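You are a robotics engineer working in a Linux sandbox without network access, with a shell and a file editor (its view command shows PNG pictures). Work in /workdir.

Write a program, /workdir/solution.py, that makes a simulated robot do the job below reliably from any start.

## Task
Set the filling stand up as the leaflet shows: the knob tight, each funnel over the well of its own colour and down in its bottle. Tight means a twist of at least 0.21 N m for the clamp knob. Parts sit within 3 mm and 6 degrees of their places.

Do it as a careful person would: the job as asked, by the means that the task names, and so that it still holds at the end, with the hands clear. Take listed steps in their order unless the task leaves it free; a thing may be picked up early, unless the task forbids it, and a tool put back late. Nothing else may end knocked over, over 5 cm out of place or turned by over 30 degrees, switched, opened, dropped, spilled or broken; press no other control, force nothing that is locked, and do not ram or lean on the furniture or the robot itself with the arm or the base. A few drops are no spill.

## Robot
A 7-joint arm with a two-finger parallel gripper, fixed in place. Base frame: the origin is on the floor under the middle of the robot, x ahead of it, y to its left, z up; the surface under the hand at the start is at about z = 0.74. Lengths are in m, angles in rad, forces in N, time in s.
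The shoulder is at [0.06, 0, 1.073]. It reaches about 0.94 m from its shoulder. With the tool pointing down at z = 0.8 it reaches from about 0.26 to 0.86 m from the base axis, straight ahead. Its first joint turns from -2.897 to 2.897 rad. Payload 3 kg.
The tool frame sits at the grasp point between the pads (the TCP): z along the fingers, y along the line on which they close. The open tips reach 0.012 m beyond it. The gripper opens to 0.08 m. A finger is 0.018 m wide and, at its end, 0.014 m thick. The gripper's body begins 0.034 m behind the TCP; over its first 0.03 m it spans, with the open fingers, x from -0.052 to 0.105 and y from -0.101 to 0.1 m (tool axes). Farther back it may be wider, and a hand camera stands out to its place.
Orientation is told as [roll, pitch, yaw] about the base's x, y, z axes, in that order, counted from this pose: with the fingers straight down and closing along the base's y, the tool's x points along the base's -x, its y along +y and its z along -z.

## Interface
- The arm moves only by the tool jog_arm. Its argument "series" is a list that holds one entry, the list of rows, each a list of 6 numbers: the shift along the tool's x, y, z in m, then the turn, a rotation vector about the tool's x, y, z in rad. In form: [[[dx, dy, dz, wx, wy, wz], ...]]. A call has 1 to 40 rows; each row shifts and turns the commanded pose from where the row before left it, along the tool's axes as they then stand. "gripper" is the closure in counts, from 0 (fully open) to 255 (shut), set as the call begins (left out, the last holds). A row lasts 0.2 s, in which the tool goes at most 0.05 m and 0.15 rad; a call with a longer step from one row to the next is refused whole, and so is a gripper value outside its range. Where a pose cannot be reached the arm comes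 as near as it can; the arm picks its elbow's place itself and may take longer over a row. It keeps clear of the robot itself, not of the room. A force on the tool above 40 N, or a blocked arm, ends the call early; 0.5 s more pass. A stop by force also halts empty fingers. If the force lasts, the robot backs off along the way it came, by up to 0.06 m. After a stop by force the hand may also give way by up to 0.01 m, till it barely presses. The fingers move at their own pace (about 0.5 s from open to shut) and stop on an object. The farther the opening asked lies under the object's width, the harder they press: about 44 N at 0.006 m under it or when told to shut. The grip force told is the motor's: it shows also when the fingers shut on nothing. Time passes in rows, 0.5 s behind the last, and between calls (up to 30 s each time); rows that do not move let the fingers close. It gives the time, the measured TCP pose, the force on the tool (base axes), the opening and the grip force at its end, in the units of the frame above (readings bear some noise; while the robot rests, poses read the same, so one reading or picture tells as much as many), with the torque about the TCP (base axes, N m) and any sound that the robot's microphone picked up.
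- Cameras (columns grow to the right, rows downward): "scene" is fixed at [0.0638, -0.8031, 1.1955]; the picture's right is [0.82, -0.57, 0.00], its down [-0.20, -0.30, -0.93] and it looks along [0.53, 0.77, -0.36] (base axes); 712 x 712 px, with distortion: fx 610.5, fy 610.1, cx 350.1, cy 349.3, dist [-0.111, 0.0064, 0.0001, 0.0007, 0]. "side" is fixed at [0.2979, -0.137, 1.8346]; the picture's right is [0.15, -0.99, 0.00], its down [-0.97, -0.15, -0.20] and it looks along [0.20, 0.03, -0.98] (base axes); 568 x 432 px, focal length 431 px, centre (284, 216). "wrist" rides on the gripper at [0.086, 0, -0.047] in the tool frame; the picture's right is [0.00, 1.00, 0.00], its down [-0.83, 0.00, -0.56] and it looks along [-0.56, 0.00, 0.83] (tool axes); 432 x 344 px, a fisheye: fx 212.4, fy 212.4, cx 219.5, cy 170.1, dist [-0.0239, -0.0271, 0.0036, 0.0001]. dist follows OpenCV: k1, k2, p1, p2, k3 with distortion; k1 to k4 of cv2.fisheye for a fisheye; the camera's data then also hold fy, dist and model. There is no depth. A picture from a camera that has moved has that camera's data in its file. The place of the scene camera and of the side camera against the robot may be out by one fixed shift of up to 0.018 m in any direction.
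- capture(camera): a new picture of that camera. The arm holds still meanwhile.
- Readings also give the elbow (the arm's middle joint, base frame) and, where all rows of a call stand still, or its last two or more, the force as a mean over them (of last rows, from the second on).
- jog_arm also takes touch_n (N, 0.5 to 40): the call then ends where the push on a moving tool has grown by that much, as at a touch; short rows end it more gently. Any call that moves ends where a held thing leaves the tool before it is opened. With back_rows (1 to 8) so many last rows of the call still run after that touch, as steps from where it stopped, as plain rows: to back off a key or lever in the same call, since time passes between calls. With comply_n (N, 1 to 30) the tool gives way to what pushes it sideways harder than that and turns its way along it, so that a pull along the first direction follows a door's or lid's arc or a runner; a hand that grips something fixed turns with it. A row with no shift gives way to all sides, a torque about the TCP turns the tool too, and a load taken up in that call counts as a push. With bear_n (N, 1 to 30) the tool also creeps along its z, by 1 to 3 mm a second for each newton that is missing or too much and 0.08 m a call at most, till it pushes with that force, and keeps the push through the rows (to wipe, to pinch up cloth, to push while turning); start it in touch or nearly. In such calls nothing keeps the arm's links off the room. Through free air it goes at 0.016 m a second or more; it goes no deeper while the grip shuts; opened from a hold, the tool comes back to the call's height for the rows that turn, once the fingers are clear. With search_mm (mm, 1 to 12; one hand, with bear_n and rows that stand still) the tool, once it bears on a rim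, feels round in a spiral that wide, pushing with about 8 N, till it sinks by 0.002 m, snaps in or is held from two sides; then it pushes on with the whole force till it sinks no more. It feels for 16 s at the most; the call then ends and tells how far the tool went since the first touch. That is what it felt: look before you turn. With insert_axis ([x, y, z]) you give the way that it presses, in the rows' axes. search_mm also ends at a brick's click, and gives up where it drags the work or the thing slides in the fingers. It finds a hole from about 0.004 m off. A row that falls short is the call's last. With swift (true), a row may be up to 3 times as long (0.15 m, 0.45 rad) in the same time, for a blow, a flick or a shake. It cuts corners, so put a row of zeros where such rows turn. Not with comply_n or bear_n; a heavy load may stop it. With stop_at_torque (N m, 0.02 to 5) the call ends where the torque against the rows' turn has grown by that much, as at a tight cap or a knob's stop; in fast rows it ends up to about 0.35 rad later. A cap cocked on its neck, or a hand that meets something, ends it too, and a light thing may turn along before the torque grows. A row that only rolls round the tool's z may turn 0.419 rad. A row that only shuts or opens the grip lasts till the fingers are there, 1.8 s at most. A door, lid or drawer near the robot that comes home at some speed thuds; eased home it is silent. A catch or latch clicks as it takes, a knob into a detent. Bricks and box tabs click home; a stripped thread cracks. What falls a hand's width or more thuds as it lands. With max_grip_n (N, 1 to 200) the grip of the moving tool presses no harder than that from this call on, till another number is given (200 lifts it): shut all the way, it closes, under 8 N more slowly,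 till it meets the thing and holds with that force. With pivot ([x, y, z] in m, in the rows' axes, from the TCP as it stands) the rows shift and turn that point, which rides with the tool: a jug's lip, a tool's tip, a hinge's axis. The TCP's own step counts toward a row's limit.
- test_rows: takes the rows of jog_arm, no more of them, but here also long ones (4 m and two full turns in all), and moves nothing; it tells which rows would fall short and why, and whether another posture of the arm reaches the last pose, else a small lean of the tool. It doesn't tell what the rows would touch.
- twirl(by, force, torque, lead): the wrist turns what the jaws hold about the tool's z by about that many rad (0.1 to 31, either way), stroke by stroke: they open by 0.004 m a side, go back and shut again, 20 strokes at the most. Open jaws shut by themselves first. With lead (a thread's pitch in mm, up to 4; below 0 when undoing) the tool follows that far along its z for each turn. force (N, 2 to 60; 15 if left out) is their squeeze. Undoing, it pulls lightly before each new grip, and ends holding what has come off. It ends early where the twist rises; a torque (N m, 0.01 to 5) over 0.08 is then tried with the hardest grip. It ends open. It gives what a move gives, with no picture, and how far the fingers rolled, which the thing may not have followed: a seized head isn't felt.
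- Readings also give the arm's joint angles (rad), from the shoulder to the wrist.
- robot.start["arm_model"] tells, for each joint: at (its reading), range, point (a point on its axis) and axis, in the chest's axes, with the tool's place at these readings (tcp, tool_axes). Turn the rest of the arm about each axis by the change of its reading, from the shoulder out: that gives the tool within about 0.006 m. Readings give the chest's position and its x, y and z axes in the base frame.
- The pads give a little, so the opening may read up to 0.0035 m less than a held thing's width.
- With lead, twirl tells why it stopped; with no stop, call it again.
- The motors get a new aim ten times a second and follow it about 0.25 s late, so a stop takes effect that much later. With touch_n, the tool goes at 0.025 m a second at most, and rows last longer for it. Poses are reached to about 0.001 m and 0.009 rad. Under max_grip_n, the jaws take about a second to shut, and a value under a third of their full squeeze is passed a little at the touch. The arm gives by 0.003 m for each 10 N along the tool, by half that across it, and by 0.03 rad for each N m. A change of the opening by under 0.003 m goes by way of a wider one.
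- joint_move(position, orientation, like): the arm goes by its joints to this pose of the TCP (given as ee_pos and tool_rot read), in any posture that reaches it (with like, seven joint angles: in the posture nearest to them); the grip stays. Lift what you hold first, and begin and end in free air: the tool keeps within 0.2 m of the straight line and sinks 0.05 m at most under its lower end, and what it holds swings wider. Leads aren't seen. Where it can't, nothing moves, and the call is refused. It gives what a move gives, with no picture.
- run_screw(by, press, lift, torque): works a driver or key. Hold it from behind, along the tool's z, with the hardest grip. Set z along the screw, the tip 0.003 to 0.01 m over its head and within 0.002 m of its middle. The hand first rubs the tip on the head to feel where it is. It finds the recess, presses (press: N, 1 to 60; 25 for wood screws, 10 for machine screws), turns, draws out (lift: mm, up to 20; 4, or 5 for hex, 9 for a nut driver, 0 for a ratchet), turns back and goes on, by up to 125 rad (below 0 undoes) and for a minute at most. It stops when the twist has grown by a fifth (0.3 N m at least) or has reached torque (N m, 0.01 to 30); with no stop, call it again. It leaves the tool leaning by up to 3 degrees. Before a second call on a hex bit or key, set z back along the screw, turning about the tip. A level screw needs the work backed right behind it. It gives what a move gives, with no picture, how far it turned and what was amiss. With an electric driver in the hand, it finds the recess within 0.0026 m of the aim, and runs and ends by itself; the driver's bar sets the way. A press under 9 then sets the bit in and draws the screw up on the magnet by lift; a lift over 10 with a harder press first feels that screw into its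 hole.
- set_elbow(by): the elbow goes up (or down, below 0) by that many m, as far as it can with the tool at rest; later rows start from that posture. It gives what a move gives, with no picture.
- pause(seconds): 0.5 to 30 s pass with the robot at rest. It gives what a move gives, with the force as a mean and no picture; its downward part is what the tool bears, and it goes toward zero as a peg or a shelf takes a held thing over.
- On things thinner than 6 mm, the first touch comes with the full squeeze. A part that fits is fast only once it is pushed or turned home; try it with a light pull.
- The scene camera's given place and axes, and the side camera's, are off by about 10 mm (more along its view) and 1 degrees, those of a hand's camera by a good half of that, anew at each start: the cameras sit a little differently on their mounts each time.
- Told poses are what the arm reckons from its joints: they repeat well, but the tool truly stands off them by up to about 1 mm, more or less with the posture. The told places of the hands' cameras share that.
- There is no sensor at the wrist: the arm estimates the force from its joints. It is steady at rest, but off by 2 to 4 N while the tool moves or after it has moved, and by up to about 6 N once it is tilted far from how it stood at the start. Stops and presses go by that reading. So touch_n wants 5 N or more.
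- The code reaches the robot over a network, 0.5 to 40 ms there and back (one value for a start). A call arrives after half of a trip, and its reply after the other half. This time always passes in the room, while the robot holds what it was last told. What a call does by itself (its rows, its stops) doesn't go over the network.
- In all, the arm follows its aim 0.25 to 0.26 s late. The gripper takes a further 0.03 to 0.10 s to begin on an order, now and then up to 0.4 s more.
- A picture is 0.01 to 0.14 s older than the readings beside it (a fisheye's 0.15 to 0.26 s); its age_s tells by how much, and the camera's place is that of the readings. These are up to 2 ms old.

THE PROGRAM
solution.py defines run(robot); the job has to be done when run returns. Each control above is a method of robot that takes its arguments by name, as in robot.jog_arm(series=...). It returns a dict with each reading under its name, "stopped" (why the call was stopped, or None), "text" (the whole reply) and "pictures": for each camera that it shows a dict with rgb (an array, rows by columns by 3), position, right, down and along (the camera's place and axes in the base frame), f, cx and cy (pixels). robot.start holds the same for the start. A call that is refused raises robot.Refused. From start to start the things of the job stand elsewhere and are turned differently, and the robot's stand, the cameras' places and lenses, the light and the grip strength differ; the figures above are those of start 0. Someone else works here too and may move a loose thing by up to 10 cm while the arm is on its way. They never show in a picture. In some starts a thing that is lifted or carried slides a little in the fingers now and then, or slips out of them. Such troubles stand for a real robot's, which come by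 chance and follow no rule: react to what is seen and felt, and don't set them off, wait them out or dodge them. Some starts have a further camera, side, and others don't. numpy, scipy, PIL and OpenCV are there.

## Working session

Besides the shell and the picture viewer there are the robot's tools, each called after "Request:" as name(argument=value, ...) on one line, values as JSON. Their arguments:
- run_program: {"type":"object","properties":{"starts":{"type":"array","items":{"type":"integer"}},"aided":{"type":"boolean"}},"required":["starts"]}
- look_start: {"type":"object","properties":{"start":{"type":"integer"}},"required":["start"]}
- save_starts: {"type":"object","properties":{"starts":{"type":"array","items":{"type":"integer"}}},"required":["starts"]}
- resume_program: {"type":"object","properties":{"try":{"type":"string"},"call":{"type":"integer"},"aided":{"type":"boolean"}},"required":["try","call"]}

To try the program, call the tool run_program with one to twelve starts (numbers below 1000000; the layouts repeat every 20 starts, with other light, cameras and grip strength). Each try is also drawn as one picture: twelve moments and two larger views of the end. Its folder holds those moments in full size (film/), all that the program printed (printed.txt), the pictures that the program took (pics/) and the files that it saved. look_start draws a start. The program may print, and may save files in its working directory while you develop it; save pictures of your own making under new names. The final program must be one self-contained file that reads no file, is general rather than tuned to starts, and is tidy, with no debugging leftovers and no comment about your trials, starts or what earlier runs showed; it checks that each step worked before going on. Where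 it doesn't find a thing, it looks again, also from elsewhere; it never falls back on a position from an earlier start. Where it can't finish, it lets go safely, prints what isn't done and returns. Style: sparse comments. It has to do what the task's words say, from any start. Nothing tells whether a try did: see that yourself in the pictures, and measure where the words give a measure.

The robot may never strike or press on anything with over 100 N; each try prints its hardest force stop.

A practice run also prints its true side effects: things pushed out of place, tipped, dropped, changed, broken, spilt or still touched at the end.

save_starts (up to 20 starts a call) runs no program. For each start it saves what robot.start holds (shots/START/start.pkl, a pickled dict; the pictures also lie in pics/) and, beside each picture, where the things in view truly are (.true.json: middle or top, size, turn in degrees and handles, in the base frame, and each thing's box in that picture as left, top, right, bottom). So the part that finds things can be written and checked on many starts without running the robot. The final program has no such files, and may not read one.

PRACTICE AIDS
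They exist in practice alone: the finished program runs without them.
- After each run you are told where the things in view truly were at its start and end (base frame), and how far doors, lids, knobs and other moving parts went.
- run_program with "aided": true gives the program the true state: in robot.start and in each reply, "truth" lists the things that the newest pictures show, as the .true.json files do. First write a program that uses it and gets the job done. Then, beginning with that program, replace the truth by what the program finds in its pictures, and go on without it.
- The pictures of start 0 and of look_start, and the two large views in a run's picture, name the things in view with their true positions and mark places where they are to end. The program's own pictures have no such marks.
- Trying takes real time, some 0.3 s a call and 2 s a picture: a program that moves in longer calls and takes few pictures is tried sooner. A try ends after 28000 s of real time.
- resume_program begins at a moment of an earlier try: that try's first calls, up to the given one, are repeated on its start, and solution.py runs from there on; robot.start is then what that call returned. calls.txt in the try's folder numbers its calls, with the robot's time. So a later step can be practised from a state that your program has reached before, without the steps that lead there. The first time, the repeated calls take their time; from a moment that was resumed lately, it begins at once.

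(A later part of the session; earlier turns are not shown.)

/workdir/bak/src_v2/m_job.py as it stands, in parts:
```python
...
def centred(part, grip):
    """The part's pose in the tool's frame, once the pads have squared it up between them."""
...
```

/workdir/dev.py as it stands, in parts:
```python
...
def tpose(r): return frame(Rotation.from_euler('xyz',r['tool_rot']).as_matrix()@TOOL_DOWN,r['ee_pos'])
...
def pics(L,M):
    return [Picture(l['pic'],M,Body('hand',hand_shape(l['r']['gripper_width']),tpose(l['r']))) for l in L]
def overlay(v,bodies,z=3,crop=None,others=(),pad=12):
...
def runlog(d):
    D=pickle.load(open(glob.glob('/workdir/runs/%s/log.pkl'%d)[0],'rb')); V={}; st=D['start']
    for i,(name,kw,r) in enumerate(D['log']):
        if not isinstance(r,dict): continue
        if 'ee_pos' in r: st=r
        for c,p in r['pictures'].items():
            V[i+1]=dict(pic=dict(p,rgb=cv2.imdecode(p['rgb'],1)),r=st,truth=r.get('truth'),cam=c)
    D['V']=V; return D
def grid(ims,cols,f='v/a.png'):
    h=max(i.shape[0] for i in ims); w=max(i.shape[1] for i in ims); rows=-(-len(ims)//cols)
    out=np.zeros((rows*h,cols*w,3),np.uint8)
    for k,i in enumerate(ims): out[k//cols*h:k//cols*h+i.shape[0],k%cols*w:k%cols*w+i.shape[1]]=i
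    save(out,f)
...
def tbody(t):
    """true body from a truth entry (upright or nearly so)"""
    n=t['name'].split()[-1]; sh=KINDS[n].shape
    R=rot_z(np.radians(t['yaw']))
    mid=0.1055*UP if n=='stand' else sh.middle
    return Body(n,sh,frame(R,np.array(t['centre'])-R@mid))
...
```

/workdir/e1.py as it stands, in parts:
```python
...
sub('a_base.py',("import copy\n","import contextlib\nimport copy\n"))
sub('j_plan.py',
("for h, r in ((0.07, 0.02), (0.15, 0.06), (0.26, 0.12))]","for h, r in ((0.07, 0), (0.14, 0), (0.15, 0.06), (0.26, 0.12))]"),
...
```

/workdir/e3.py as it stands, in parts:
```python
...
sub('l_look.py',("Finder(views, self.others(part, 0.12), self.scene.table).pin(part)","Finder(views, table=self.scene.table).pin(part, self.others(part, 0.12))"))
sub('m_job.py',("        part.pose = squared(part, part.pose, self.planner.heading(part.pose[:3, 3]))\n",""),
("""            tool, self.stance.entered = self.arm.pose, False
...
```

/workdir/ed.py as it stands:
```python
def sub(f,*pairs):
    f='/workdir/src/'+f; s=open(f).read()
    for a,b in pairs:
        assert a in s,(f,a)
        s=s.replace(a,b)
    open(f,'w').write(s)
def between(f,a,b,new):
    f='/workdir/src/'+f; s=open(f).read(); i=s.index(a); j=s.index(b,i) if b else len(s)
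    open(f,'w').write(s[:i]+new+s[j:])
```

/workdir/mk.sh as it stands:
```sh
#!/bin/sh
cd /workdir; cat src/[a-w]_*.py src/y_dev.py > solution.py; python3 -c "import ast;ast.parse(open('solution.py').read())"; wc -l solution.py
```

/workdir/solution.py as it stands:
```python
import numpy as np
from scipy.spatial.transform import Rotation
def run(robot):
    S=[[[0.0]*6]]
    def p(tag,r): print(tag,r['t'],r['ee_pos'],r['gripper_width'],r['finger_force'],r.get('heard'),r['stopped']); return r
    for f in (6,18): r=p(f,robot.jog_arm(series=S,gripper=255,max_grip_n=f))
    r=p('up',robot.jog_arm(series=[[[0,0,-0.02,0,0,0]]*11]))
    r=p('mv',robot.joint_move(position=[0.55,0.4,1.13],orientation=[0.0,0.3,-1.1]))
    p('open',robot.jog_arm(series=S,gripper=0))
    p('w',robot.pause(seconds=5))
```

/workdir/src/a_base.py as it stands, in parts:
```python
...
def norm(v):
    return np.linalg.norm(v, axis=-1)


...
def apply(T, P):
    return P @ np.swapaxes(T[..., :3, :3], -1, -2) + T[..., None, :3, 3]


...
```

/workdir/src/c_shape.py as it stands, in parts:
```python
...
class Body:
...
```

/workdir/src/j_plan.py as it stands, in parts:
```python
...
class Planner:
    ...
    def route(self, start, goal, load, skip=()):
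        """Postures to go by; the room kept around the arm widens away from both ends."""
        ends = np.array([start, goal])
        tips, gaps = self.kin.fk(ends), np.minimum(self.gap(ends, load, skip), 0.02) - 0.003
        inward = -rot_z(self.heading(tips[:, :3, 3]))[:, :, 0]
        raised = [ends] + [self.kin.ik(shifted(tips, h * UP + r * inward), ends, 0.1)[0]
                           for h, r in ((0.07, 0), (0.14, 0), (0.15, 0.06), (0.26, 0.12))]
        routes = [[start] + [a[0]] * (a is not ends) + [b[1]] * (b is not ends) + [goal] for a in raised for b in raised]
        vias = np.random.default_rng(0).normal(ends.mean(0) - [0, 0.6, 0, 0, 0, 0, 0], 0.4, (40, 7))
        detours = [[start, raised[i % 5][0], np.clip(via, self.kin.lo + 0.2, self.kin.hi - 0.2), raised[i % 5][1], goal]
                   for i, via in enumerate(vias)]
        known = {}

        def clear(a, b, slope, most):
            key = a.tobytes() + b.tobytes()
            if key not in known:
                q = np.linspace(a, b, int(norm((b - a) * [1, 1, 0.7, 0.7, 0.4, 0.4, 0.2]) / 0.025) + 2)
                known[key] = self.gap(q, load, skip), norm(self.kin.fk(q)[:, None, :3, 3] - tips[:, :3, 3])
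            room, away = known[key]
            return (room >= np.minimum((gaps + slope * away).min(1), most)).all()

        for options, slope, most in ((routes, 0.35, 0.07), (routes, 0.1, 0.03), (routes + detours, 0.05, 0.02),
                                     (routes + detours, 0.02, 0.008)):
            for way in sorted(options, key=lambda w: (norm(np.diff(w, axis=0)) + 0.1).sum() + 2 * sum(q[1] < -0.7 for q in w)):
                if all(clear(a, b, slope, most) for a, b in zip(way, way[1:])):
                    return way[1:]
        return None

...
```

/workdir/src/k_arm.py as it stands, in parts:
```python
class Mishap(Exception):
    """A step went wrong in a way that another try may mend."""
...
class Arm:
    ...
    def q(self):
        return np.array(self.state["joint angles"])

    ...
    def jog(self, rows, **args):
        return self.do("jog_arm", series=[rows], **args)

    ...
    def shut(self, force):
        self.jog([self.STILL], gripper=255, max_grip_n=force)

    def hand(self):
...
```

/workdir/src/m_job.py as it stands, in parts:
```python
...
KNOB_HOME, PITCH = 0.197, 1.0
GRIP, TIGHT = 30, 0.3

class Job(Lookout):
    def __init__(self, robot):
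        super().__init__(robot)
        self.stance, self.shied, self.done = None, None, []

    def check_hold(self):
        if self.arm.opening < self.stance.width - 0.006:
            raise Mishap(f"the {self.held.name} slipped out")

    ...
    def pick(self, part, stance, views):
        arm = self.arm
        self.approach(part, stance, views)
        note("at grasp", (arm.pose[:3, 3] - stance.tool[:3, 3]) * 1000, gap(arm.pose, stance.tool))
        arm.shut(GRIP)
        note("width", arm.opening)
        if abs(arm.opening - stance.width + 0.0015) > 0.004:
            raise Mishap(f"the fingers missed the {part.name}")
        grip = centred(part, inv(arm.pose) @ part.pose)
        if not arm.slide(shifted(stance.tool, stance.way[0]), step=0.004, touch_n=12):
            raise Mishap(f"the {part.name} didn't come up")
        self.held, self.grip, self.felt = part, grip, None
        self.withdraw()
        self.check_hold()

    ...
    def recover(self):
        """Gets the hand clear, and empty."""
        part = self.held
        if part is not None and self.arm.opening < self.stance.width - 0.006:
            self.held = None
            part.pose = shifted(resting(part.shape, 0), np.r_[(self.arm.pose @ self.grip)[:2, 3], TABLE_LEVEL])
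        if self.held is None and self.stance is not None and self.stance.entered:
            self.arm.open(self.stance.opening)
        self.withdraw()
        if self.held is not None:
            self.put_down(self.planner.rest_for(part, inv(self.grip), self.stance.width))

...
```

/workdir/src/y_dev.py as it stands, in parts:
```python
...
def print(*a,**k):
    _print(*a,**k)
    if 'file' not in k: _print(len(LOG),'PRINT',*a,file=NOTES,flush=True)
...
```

```bash
cd /workdir && export OMP_NUM_THREADS=1 OPENBLAS_NUM_THREADS=1 && python3 - <<'E'
from ed import *
sub('k_arm.py',('''        self.jog([self.STILL], gripper=255, max_grip_n=force)
''','''        """Closes gently till the pads touch, and only then squeezes."""
        before = np.inf
        while self.opening < before - 0.001:
            before = self.opening
            self.jog([self.STILL], gripper=255, max_grip_n=6)
        self.jog([self.STILL], gripper=255, max_grip_n=force)
'''))
sub('m_job.py',
('GRIP, TIGHT = 30, 0.3','GRIP, GLASS_GRIP, TIGHT = 30, 18, 0.3'),
('self.stance, self.shied, self.done = None, None, []','self.stance, self.span, self.shied, self.done = None, 0.0, None, []'),
('''        if self.arm.opening < self.stance.width - 0.006:
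            raise Mishap(f"the {self.held.name} slipped out")''','''        if self.arm.opening < self.span - 0.0045:
            self.span = self.arm.opening
            raise Mishap(f"the {self.held.name} has slipped")'''),
('arm.shut(GRIP)','arm.shut(GLASS_GRIP if part.shape.clear else GRIP)'),
('if abs(arm.opening - stance.width + 0.0015) > 0.004:','if not -0.007 < arm.opening - stance.width < 0.003:'),
('        grip = centred(part, inv(arm.pose) @ part.pose)\n','        grip, self.span = centred(part, inv(arm.pose) @ part.pose), arm.opening\n'),
('''        if part is not None and self.arm.opening < self.stance.width - 0.006:
            self.held = None
''','''        dropped = part is not None and self.arm.opening < 0.005
        if dropped:
            self.held = None
'''),
('if self.held is None and self.stance is not None and self.stance.entered:','if dropped or self.held is None and self.stance is not None and self.stance.entered:'),
)
sub('j_plan.py',
('''        for options, slope, most in ((routes, 0.35, 0.07), (routes, 0.1, 0.03), (routes + detours, 0.05, 0.02),
                                     (routes + detours, 0.02, 0.008)):
            for way in sorted(options, key=lambda w: (norm(np.diff(w, axis=0)) + 0.1).sum() + 2 * sum(q[1] < -0.7 for q in w)):
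''','''        def cost(way):
            """Short ways are best; what is carried had better stay low and over the table."""
            length = (norm(np.diff(way, axis=0)) + 0.1).sum() + 2 * sum(q[1] < -0.7 for q in way)
            if len(load) == len(HAND):
                return length
            P = apply(inv(self.scene.table.pose), self.kin.fk(np.linspace(way[:-1], way[1:], 6))[..., :3, 3].reshape(-1, 3))
            return length + 10 * P[:, 2].max() + 20 * max(0.12 + (np.abs(P[:, :2]) - self.scene.table.shape.hi[:2]).max(), 0)

        first = (routes, 0.35, 0.07) if len(load) == len(HAND) else (routes, 0.22, 0.045)
        for options, slope, most in (first, (routes, 0.1, 0.03), (routes + detours, 0.05, 0.02), (routes + detours, 0.02, 0.008)):
            for way in sorted(options, key=cost):
'''))
E
./mk.sh; cat > t44.py <<'E'
from dev import *
D=runlog('019_start24'); V=D['V']; ims=[]
for k in (74,80,83,87,90,134,139,142):
    v=pics([V[k]],D['mount'])[0]; T=tpose(V[k]['r'])
    t=min([t for t in V[k]['truth'] if 'bottle' in t['name']],key=lambda t:norm(np.array(t['centre'])-T[:3,3])); b=tbody(t); b=Body('bottle',HELD_BOTTLE,b.pose)
    print(k,t['centre'],t['tilt'],T[:3,3])
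    ims.append(overlay(v,[b],z=3,crop=460))
grid(ims,4)
E
python3 t44.py
```

```text
2045 solution.py
74 [0.729, 0.119, 0.825] 0 [0.7302 0.1188 0.9321]
80 [0.729, 0.119, 0.925] 0 [0.7298 0.1193 0.992 ]
83 [0.729, 0.12, 0.95] 0 [0.7301 0.12   1.0173]
87 [0.625, -0.184, 0.89] 2 [ 0.626  -0.1859  0.957 ]
90 [0.625, -0.184, 0.859] 2 [ 0.6264 -0.186   0.9254]
134 [0.448, 0.158, 0.918] 0 [0.4487 0.1578 0.9835]
139 [0.501, -0.14, 0.891] 0 [ 0.5008 -0.1399  0.9564]
142 [0.5, -0.139, 0.859] 0 [ 0.4998 -0.1388  0.9247]
```

View /workdir/v/a.png

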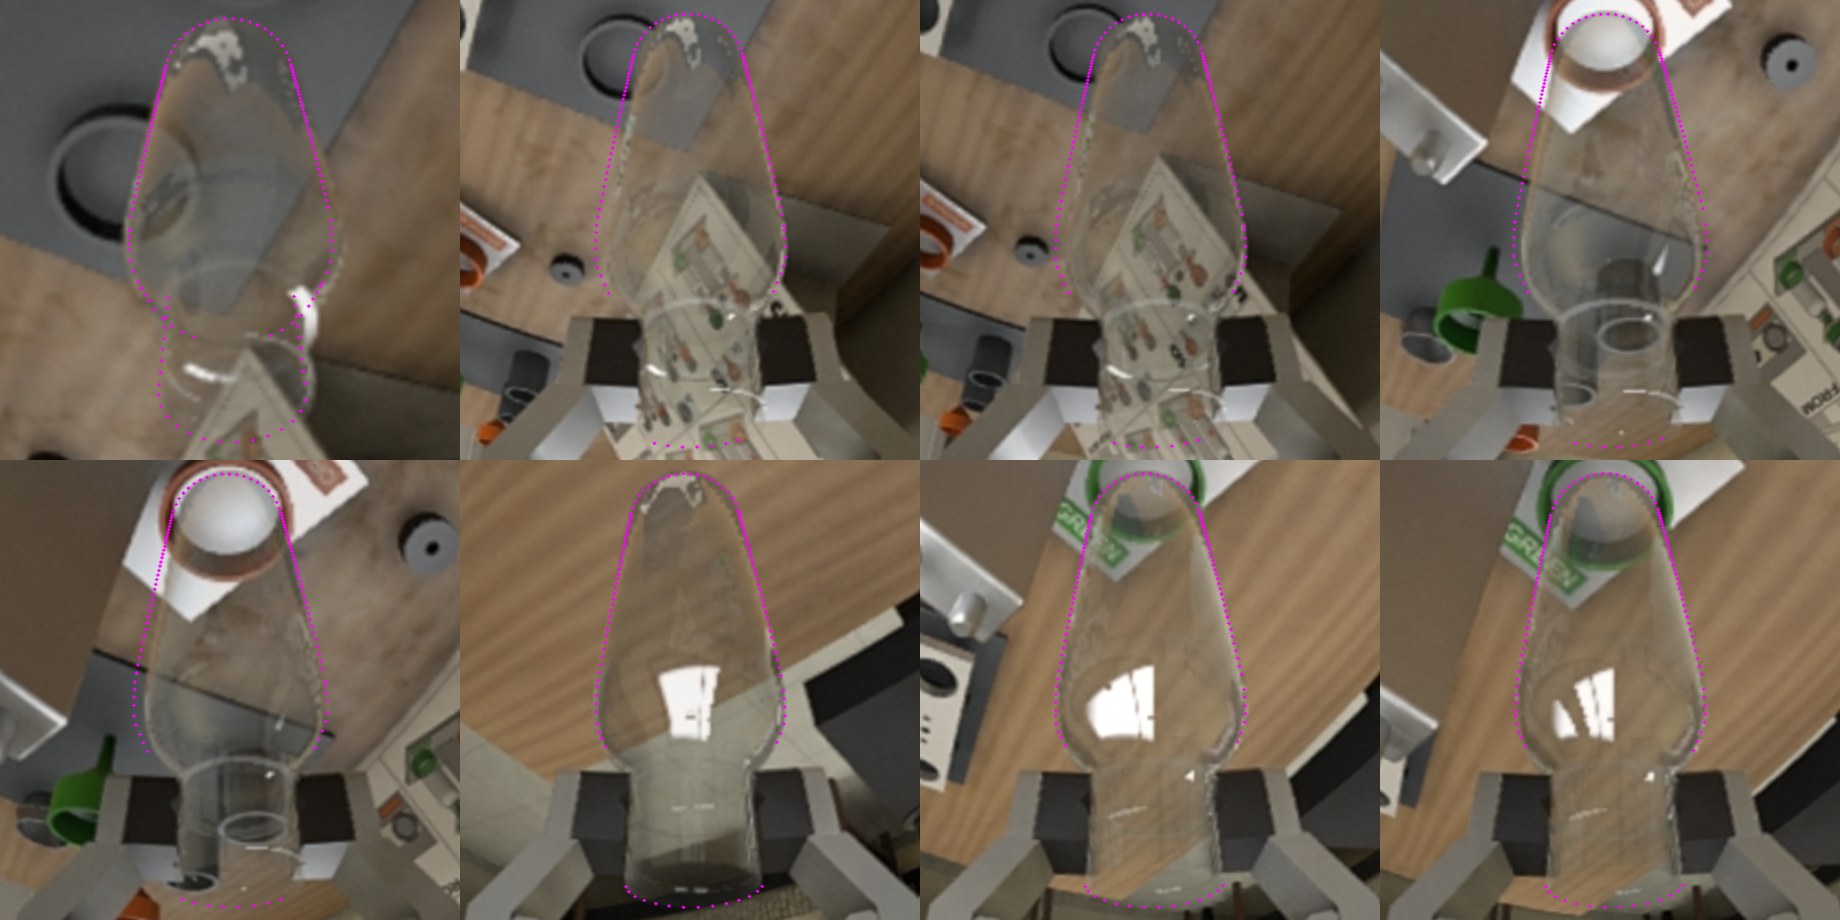

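```bash
cd /workdir && ls && cat mk.sh && wc -l src/*.py solution.py && cat nt.sh
```

```text
bak
calls.py
dev.py
e1.py
e2.py
e3.py
ed.py
fake.py
mk.sh
nt.sh
pics
run1.py
run2.py
run3.py
run4.py
runs
sheet.py
shots
solution.py
src
start0
t1.py
t10.py
t11.py
t12.py
t13.py
t14.py
t15.py
t16.py
t17.py
t18.py
t19.py
t2.py
t20.py
t21.py
t22.py
t23.py
t24.py
t25.py
t26.py
t27.py
t28.py
t29.py
t3.py
t30.py
t31.py
t32.py
t33.py
t34.py
t35.py
t36.py
t37.py
t38.py
t39.py
t4.py
t40.py
t41.py
t42.py
t43.py
t44.py
t5.py
t6.py
t7.py
t8.py
t9.py
v
#!/bin/sh
cd /workdir; cat src/[a-w]_*.py src/y_dev.py > solution.py; python3 -c "import ast;ast.parse(open('solution.py').read())"; wc -l solution.py
   139 src/a_base.py
    59 src/b_view.py
   183 src/c_shape.py
    43 src/d_models.py
   223 src/e_fit.py
    64 src/f_calib.py
    55 src/g_scan.py
   251 src/h_find.py
    61 src/i_scene.py
   309 src/j_plan.py
    78 src/k_arm.py
   247 src/l_look.py
   279 src/m_job.py
    38 src/x_collect.py
    54 src/y_dev.py
  2045 solution.py
  4128 total
#!/bin/sh
# nt.sh run from to
awk -v a=${2:-0} -v b=${3:-99999} '$1>=a && $1<=b' runs/$1/notes.txt | grep -v "stand stand 0.[5-9]\|at grasp\|survey\|pool funnel\|mount\| width\|KEYS the tool" | sed 's/stopped in row \([0-9]*\): the force on the tool changed.*/touch \1/; s/err\[/[/g; s/, / /g' | cut -c1-${4:-150}
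```

```bash
cd /workdir && cat src/m_job.py
```

```text
# For each part: its foot's height over the stand's once it is set in, and how far above that it can first catch.
SEATS = {"bottle": (PLATE, 0.018), "bridge": (0.187, 0.024), "knob": (0.2047, 0.0065),
         "funnel": (0.143, 0.0545), "cup": (0.2052, 0.021)}
KNOB_HOME, PITCH = 0.197, 1.0
GRIP, GLASS_GRIP, TIGHT = 30, 18, 0.3


class Job(Lookout):
    def __init__(self, robot):
        super().__init__(robot)
        self.stance, self.span, self.shied, self.done = None, 0.0, None, []

    def check_hold(self):
        if self.arm.opening < self.span - 0.0045:
            self.span = self.arm.opening
            raise Mishap(f"the {self.held.name} has slipped")

    def withdraw(self):
        """Leaves the place of the last pick or release the way that the hand came."""
        if self.stance is not None and self.stance.entered:
            risen, self.stance.entered = self.arm.pose[2, 3] - self.stance.tool[2, 3], False
            stops = [shifted(self.stance.tool, s) for s in self.stance.way if s[2] > risen]
            if stops and not self.arm.slide(*stops, step=0.005, touch_n=20):
                raise Mishap("the hand caught on something on its way out")

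    def approach(self, part, stance, views):
        """Brings the open fingers round the part, correcting by sight on the way."""
        arm, others, (lift, away) = self.arm, self.others(part, 0.12), stance.way
        self.travel(stance.q)
        arm.open(stance.opening)
        self.stance, stance.entered = stance, True
        ways = leeway(part, 0.001, 0.01 * (part.pose[2, 2] < 0.9999 or part.name == "bridge"))
        for shifts in ([lift + 0.25 * (away - lift)], [lift, 0 * lift]):
            views = views[-3:] + [self.look()]
            canvases = [v.fresh() for v in views]
            body = refine(part, canvases, ways, others, (1.5, 1.0, 0.8))
            newest = support(body, canvases[-1:], others)
            note("approach", body, newest, shown(body, canvases[-1:], others), gap(body.pose, part.pose))
            if newest < 0.4 * body.score and (self.shied is None or norm(self.shied - part.middle) > 0.005):
                self.shied = part.middle
                raise Mishap(f"the {part.name} seems to have moved")
            part.pose, stance.tool = body.pose, body.pose @ stance.grasp
            if not arm.slide(*(shifted(stance.tool, s) for s in shifts), step=0.005, touch_n=9):
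                raise Mishap(f"the hand met something on its way to the {part.name}")

    def pick(self, part, stance, views):
        arm = self.arm
        self.approach(part, stance, views)
        note("at grasp", (arm.pose[:3, 3] - stance.tool[:3, 3]) * 1000, gap(arm.pose, stance.tool))
        arm.shut(GLASS_GRIP if part.shape.clear else GRIP)
        note("width", arm.opening)
        if not -0.007 < arm.opening - stance.width < 0.003:
            raise Mishap(f"the fingers missed the {part.name}")
        grip, self.span = centred(part, inv(arm.pose) @ part.pose), arm.opening
        if not arm.slide(shifted(stance.tool, stance.way[0]), step=0.004, touch_n=12):
            raise Mishap(f"the {part.name} didn't come up")
        self.held, self.grip, self.felt = part, grip, None
        self.withdraw()
        self.check_hold()

    def hover(self, goal):
        """Carries the part to above the goal, and sees how it then sits in the fingers."""
        stances = self.planner.placing(self.held, goal, inv(self.grip), self.stance.width)
        if not stances and np.less(gap(inv(self.grip), self.stance.grasp), (0.005, 0.1)).all():
            stances = self.planner.placing(self.held, goal, self.stance.grasp, self.stance.width)
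        if not stances:
            raise Mishap(f"the {self.held.name} can't be placed as it is held")
        self.stance = min(stances, key=lambda s: s.cost + 0.03 * norm(s.q - self.arm.q))
        self.travel(self.stance.q)
        self.stance.entered = True
        return self.look_held()

    def look_held(self, proof=0.05):
        self.check_hold()
        view = self.look()
        self.fit_held(view, proof)
        return view

    def aim(self, pose):
        """Sets the stance's tool pose so that the part, as it is now held, gets to the pose."""
        now = self.stance.tool @ self.grip
        turn = turn_between(now[:3, 2], pose[:3, 2]) @ now[:3, :3]
        if self.held.name == "bridge":
            turn = max((pose[:3, :3] @ rot_z(a) for a in (0, np.pi)), key=lambda R: np.trace(R.T @ turn))
        self.stance.tool = frame(turn, pose[:3, 3]) @ inv(self.grip)
        return self.stance.tool

    def let_go(self):
        self.stance.tool = self.arm.pose
        self.held.pose, self.held = self.arm.pose @ self.grip, None
        self.arm.open(self.stance.opening)
        self.withdraw()

    def put_down(self, goal):
        self.hover(goal)
        tool = self.aim(self.stance.pose)
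        self.arm.slide(shifted(tool, self.stance.way[0]), touch_n=9)
        self.arm.slide(shifted(tool, -0.02 * UP), step=0.0015, touch_n=6)
        self.check_hold()
        note("put down", self.held.at(self.arm.pose @ self.grip), self.arm.state["stopped"])
        self.let_go()

    def goal(self, part, seat):
        return Goal(self.stand.pose @ seat, SEATS[part.name][1] + 0.045, [self.stand, *self.fitted])

    def insert(self, part, seat):
        arm, entry = self.arm, SEATS[part.name][1]
        goal = self.goal(part, seat)
        if not self.fit_stand([self.hover(goal)], 0.002):
            self.stance.entered = False
            self.locate_stand()
            self.hover(self.goal(part, seat))

        def short():
            return arm.pose[2, 3] - self.stance.tool[2, 3]

        for proof, width in ((0.05, 4), (-0.03, 5), (0.02, 8)):
            arm.slide(shifted(self.aim(self.stand.pose @ seat), (entry + 0.014) * UP), step=0.005, touch_n=9)
            self.fit_stand([self.look_held(proof)], 0.001)
            tool = self.aim(self.stand.pose @ seat)
            arm.slide(shifted(tool, (entry + 0.01) * UP), step=0.002, touch_n=9)
            note("over", part.at(arm.pose @ self.grip), (arm.pose[:3, 3] - tool[:3, 3]) * 1000)
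            touched = not arm.slide(shifted(tool, -0.012 * UP), step=0.002, touch_n=7)
            note("down", short(), arm.state["wrist_force"], arm.state["stopped"])
            slack = 0.011 if part.name == "bottle" else 0.003
            for _ in range(2):
                if touched and slack < short() < (0.015 if part.name == "funnel" else entry + 0.01):
                    self.check_hold()
                    arm.jog([arm.STILL] * 3, bear_n=8, search_mm=width, insert_axis=(-arm.pose[2, :3]).tolist())
                    note("search", short(), arm.state["stopped"])
            self.check_hold()
            if touched and short() < slack:
                self.let_go()
                self.felt, part.pose = part, self.stand.pose @ seat
                return
        raise Mishap(f"the {part.name} doesn't go in")

    def carry(self, part, seats, views):
        """Takes the part to one of the seats or, where that is out of the hand's range, to a better place."""
        goals = [self.goal(part, seat) for seat in seats]
        cost, stance, goal = self.planner.transfer(part, part.pose, goals)
        if cost > 3:
            cost, stance, goal = min((cost - 1, stance, goal), self.planner.staging(part, goals), key=lambda p: p[0])
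        if stance is None:
            raise Lost(f"the {part.name} can't be grasped")
        note("plan", cost, goal.rise, np.degrees(np.arccos(-stance.tool[2, 2].clip(-1, 1))), stance.grasp[:3, 3] * 1000)
        self.pick(part, stance, views)
        self.look_held()
        if goal in goals:
            self.insert(part, seats[goals.index(goal)])
        else:
            self.put_down(goal)

    def recover(self):
        """Gets the hand clear, and empty."""
        part = self.held
        dropped = part is not None and self.arm.opening < 0.005
        if dropped:
            self.held = None
            part.pose = shifted(resting(part.shape, 0), np.r_[(self.arm.pose @ self.grip)[:2, 3], TABLE_LEVEL])
        if dropped or self.held is None and self.stance is not None and self.stance.entered:
            self.arm.open(self.stance.opening)
        self.withdraw()
        if self.held is not None:
            self.put_down(self.planner.rest_for(part, inv(self.grip), self.stance.width))

    def sits(self, part, seat):
        off = inv(self.stand.pose @ seat) @ part.pose
        lowest = KNOB_HOME - seat[2, 3] if part.name == "knob" else 0
        slack = 0.008 if part.shape.clear else 0.003
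        note("sits", part.name, off[:3, 3] * 1000, np.degrees(np.arccos(off[2, 2].clip(-1, 1)))) if norm(off[:3, 3]) < 0.04 else None
        return norm(off[:2, 3]) < 0.004 and lowest - slack - 0.001 < off[2, 3] < slack and off[2, 2] > np.cos(0.12 if lowest else 0.07)

    def install(self, part, seats):
        """Gets the part into one of the seats, sees that it is there, and tells which."""
        for _ in range(12):
            try:
                self.recover()
                views = self.locate(part)
                seat = next((s for s in seats if self.sits(part, s)), None)
                if seat is None:
                    self.carry(part, seats, views)
                    continue
                if part.name == "knob":
                    self.tighten(part)
                if part.shape.clear:
                    part.pose = shifted(part.pose, UP * ((self.stand.pose @ seat)[2, 3] - part.pose[2, 3]))
                self.fitted.append(part)
                return seat
            except Mishap as why:
                print(f"Trying again: {why}")
        raise Lost(f"the {part.name} isn't in place")

    def wind(self):
        """Turns the knob on till the pads ride over its corners, and tells the twist that it bore."""
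        arm, idle, twists, narrowest = self.arm, [], [0, 0], np.inf
        arm.open(0.05)
        for _ in range(6):
            arm.do("pause", seconds=0.5)
            idle.append(arm.state["torque"][2])
        arm.shut(34)
        while len(twists) < 28 and arm.opening < narrowest + 0.001 and np.mean(twists[-3:]) < 3 * TIGHT:
            narrowest = min(narrowest, arm.opening)
            arm.jog([[0, 0, 0, 0, 0, 0.08]])
            twists.append(arm.state["torque"][2] - np.mean(idle))
            note("wind", twists[-1], arm.opening, arm.q[6])
        arm.open(0.05)
        return np.convolve(twists, np.ones(3) / 3, "valid").max()

    def tighten(self, knob):
        arm = self.arm
        top = (self.stand.pose[:3, 3] + knob.pose[:3, 3]) / 2 * [1, 1, 0] + UP * (knob.pose[2, 3] + 0.015)
        tools = frame(rot_z(np.radians(np.arange(0, 360, 10))) @ TOOL_DOWN, top)
        q, ok = self.planner.postures(shifted(tools, 0.05 * UP))
        k = np.argmin(np.where(ok, np.abs(q[:, 6] + 1.4), np.inf))
        self.travel(q[k])
        arm.open(0.05)
        self.stance = Stance(0, knob.pose, tools[k], [0.02 * UP, 0.06 * UP], q[k], 0.031, 0.05)
        self.stance.entered = True
        if not arm.slide(tools[k], step=0.005, touch_n=9):
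            raise Mishap("the hand met something on its way to the knob")
        arm.slide(tools[k])
        for _ in range(4):
            stopped = arm.do("twirl", by=31, force=15, torque=0.3, lead=PITCH)
            note("twirl", stopped, arm.state.get("fingers rolled"), arm.pose[2, 3], arm.q[6])
            if stopped:
                break
        home = self.stand.pose[2, 3] + KNOB_HOME
        arm.slide(shifted(tools[k], UP * (home + 0.014 - top[2])))
        twist = self.wind()
        self.withdraw()
        knob.pose = shifted(knob.pose, UP * (home - knob.pose[2, 3]))
        self.locate(knob)
        if twist < TIGHT or knob.pose[2, 3] > home + 0.0025:
            raise Mishap("the knob isn't tight yet")

    def step(self, name):
        seats = [frame(None, (x, 0, SEATS[name][0])) for x in ((-WELL_X, WELL_X) if WANTED[name] == 2 else (0,))]
        parts = sorted(self.scene.named(name), key=lambda b: round(b.pose[2, 2], 1))
        while len(parts) < len(seats):
            parts.append(Body(name, KINDS[name].shape, frame(None, -UP), 0.0, (name == "funnel") * (-parts[0].tint if parts else 1)))
            self.scene.bodies.append(parts[-1])
        free = list(seats)
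        for part in parts:
            taken = self.install(part, [seats[int(part.tint > 0)]] if name == "funnel" else free)
            free = [s for s in free if s is not taken]

    def give_up(self):
        """Puts down what the hand holds, at worst straight below, and takes the hand away."""
        arm = self.arm
        with contextlib.suppress(Mishap, Lost):
            self.recover()
        with contextlib.suppress(Mishap):
            if self.held is not None:
                arm.slide(shifted(arm.pose, UP * (TABLE_LEVEL - arm.pose[2, 3])), step=0.005, touch_n=7)
                arm.open()
            arm.slide(shifted(arm.pose, 0.06 * UP), touch_n=9)

    def run(self):
        for _ in range(3):
            with contextlib.suppress(Mishap):
                self.survey()
                break
        if self.stand is None:
            raise Lost("the stand wasn't found")
        for name in SEATS:
            self.step(name)
            self.done.append(name)


def run(robot):
    job = Job(robot)
    try:
        job.run()
    except (Mishap, Lost) as why:
        print(f"Stopped because {why}. Not done:", ", ".join(name for name in SEATS if name not in job.done))
        job.give_up()
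```

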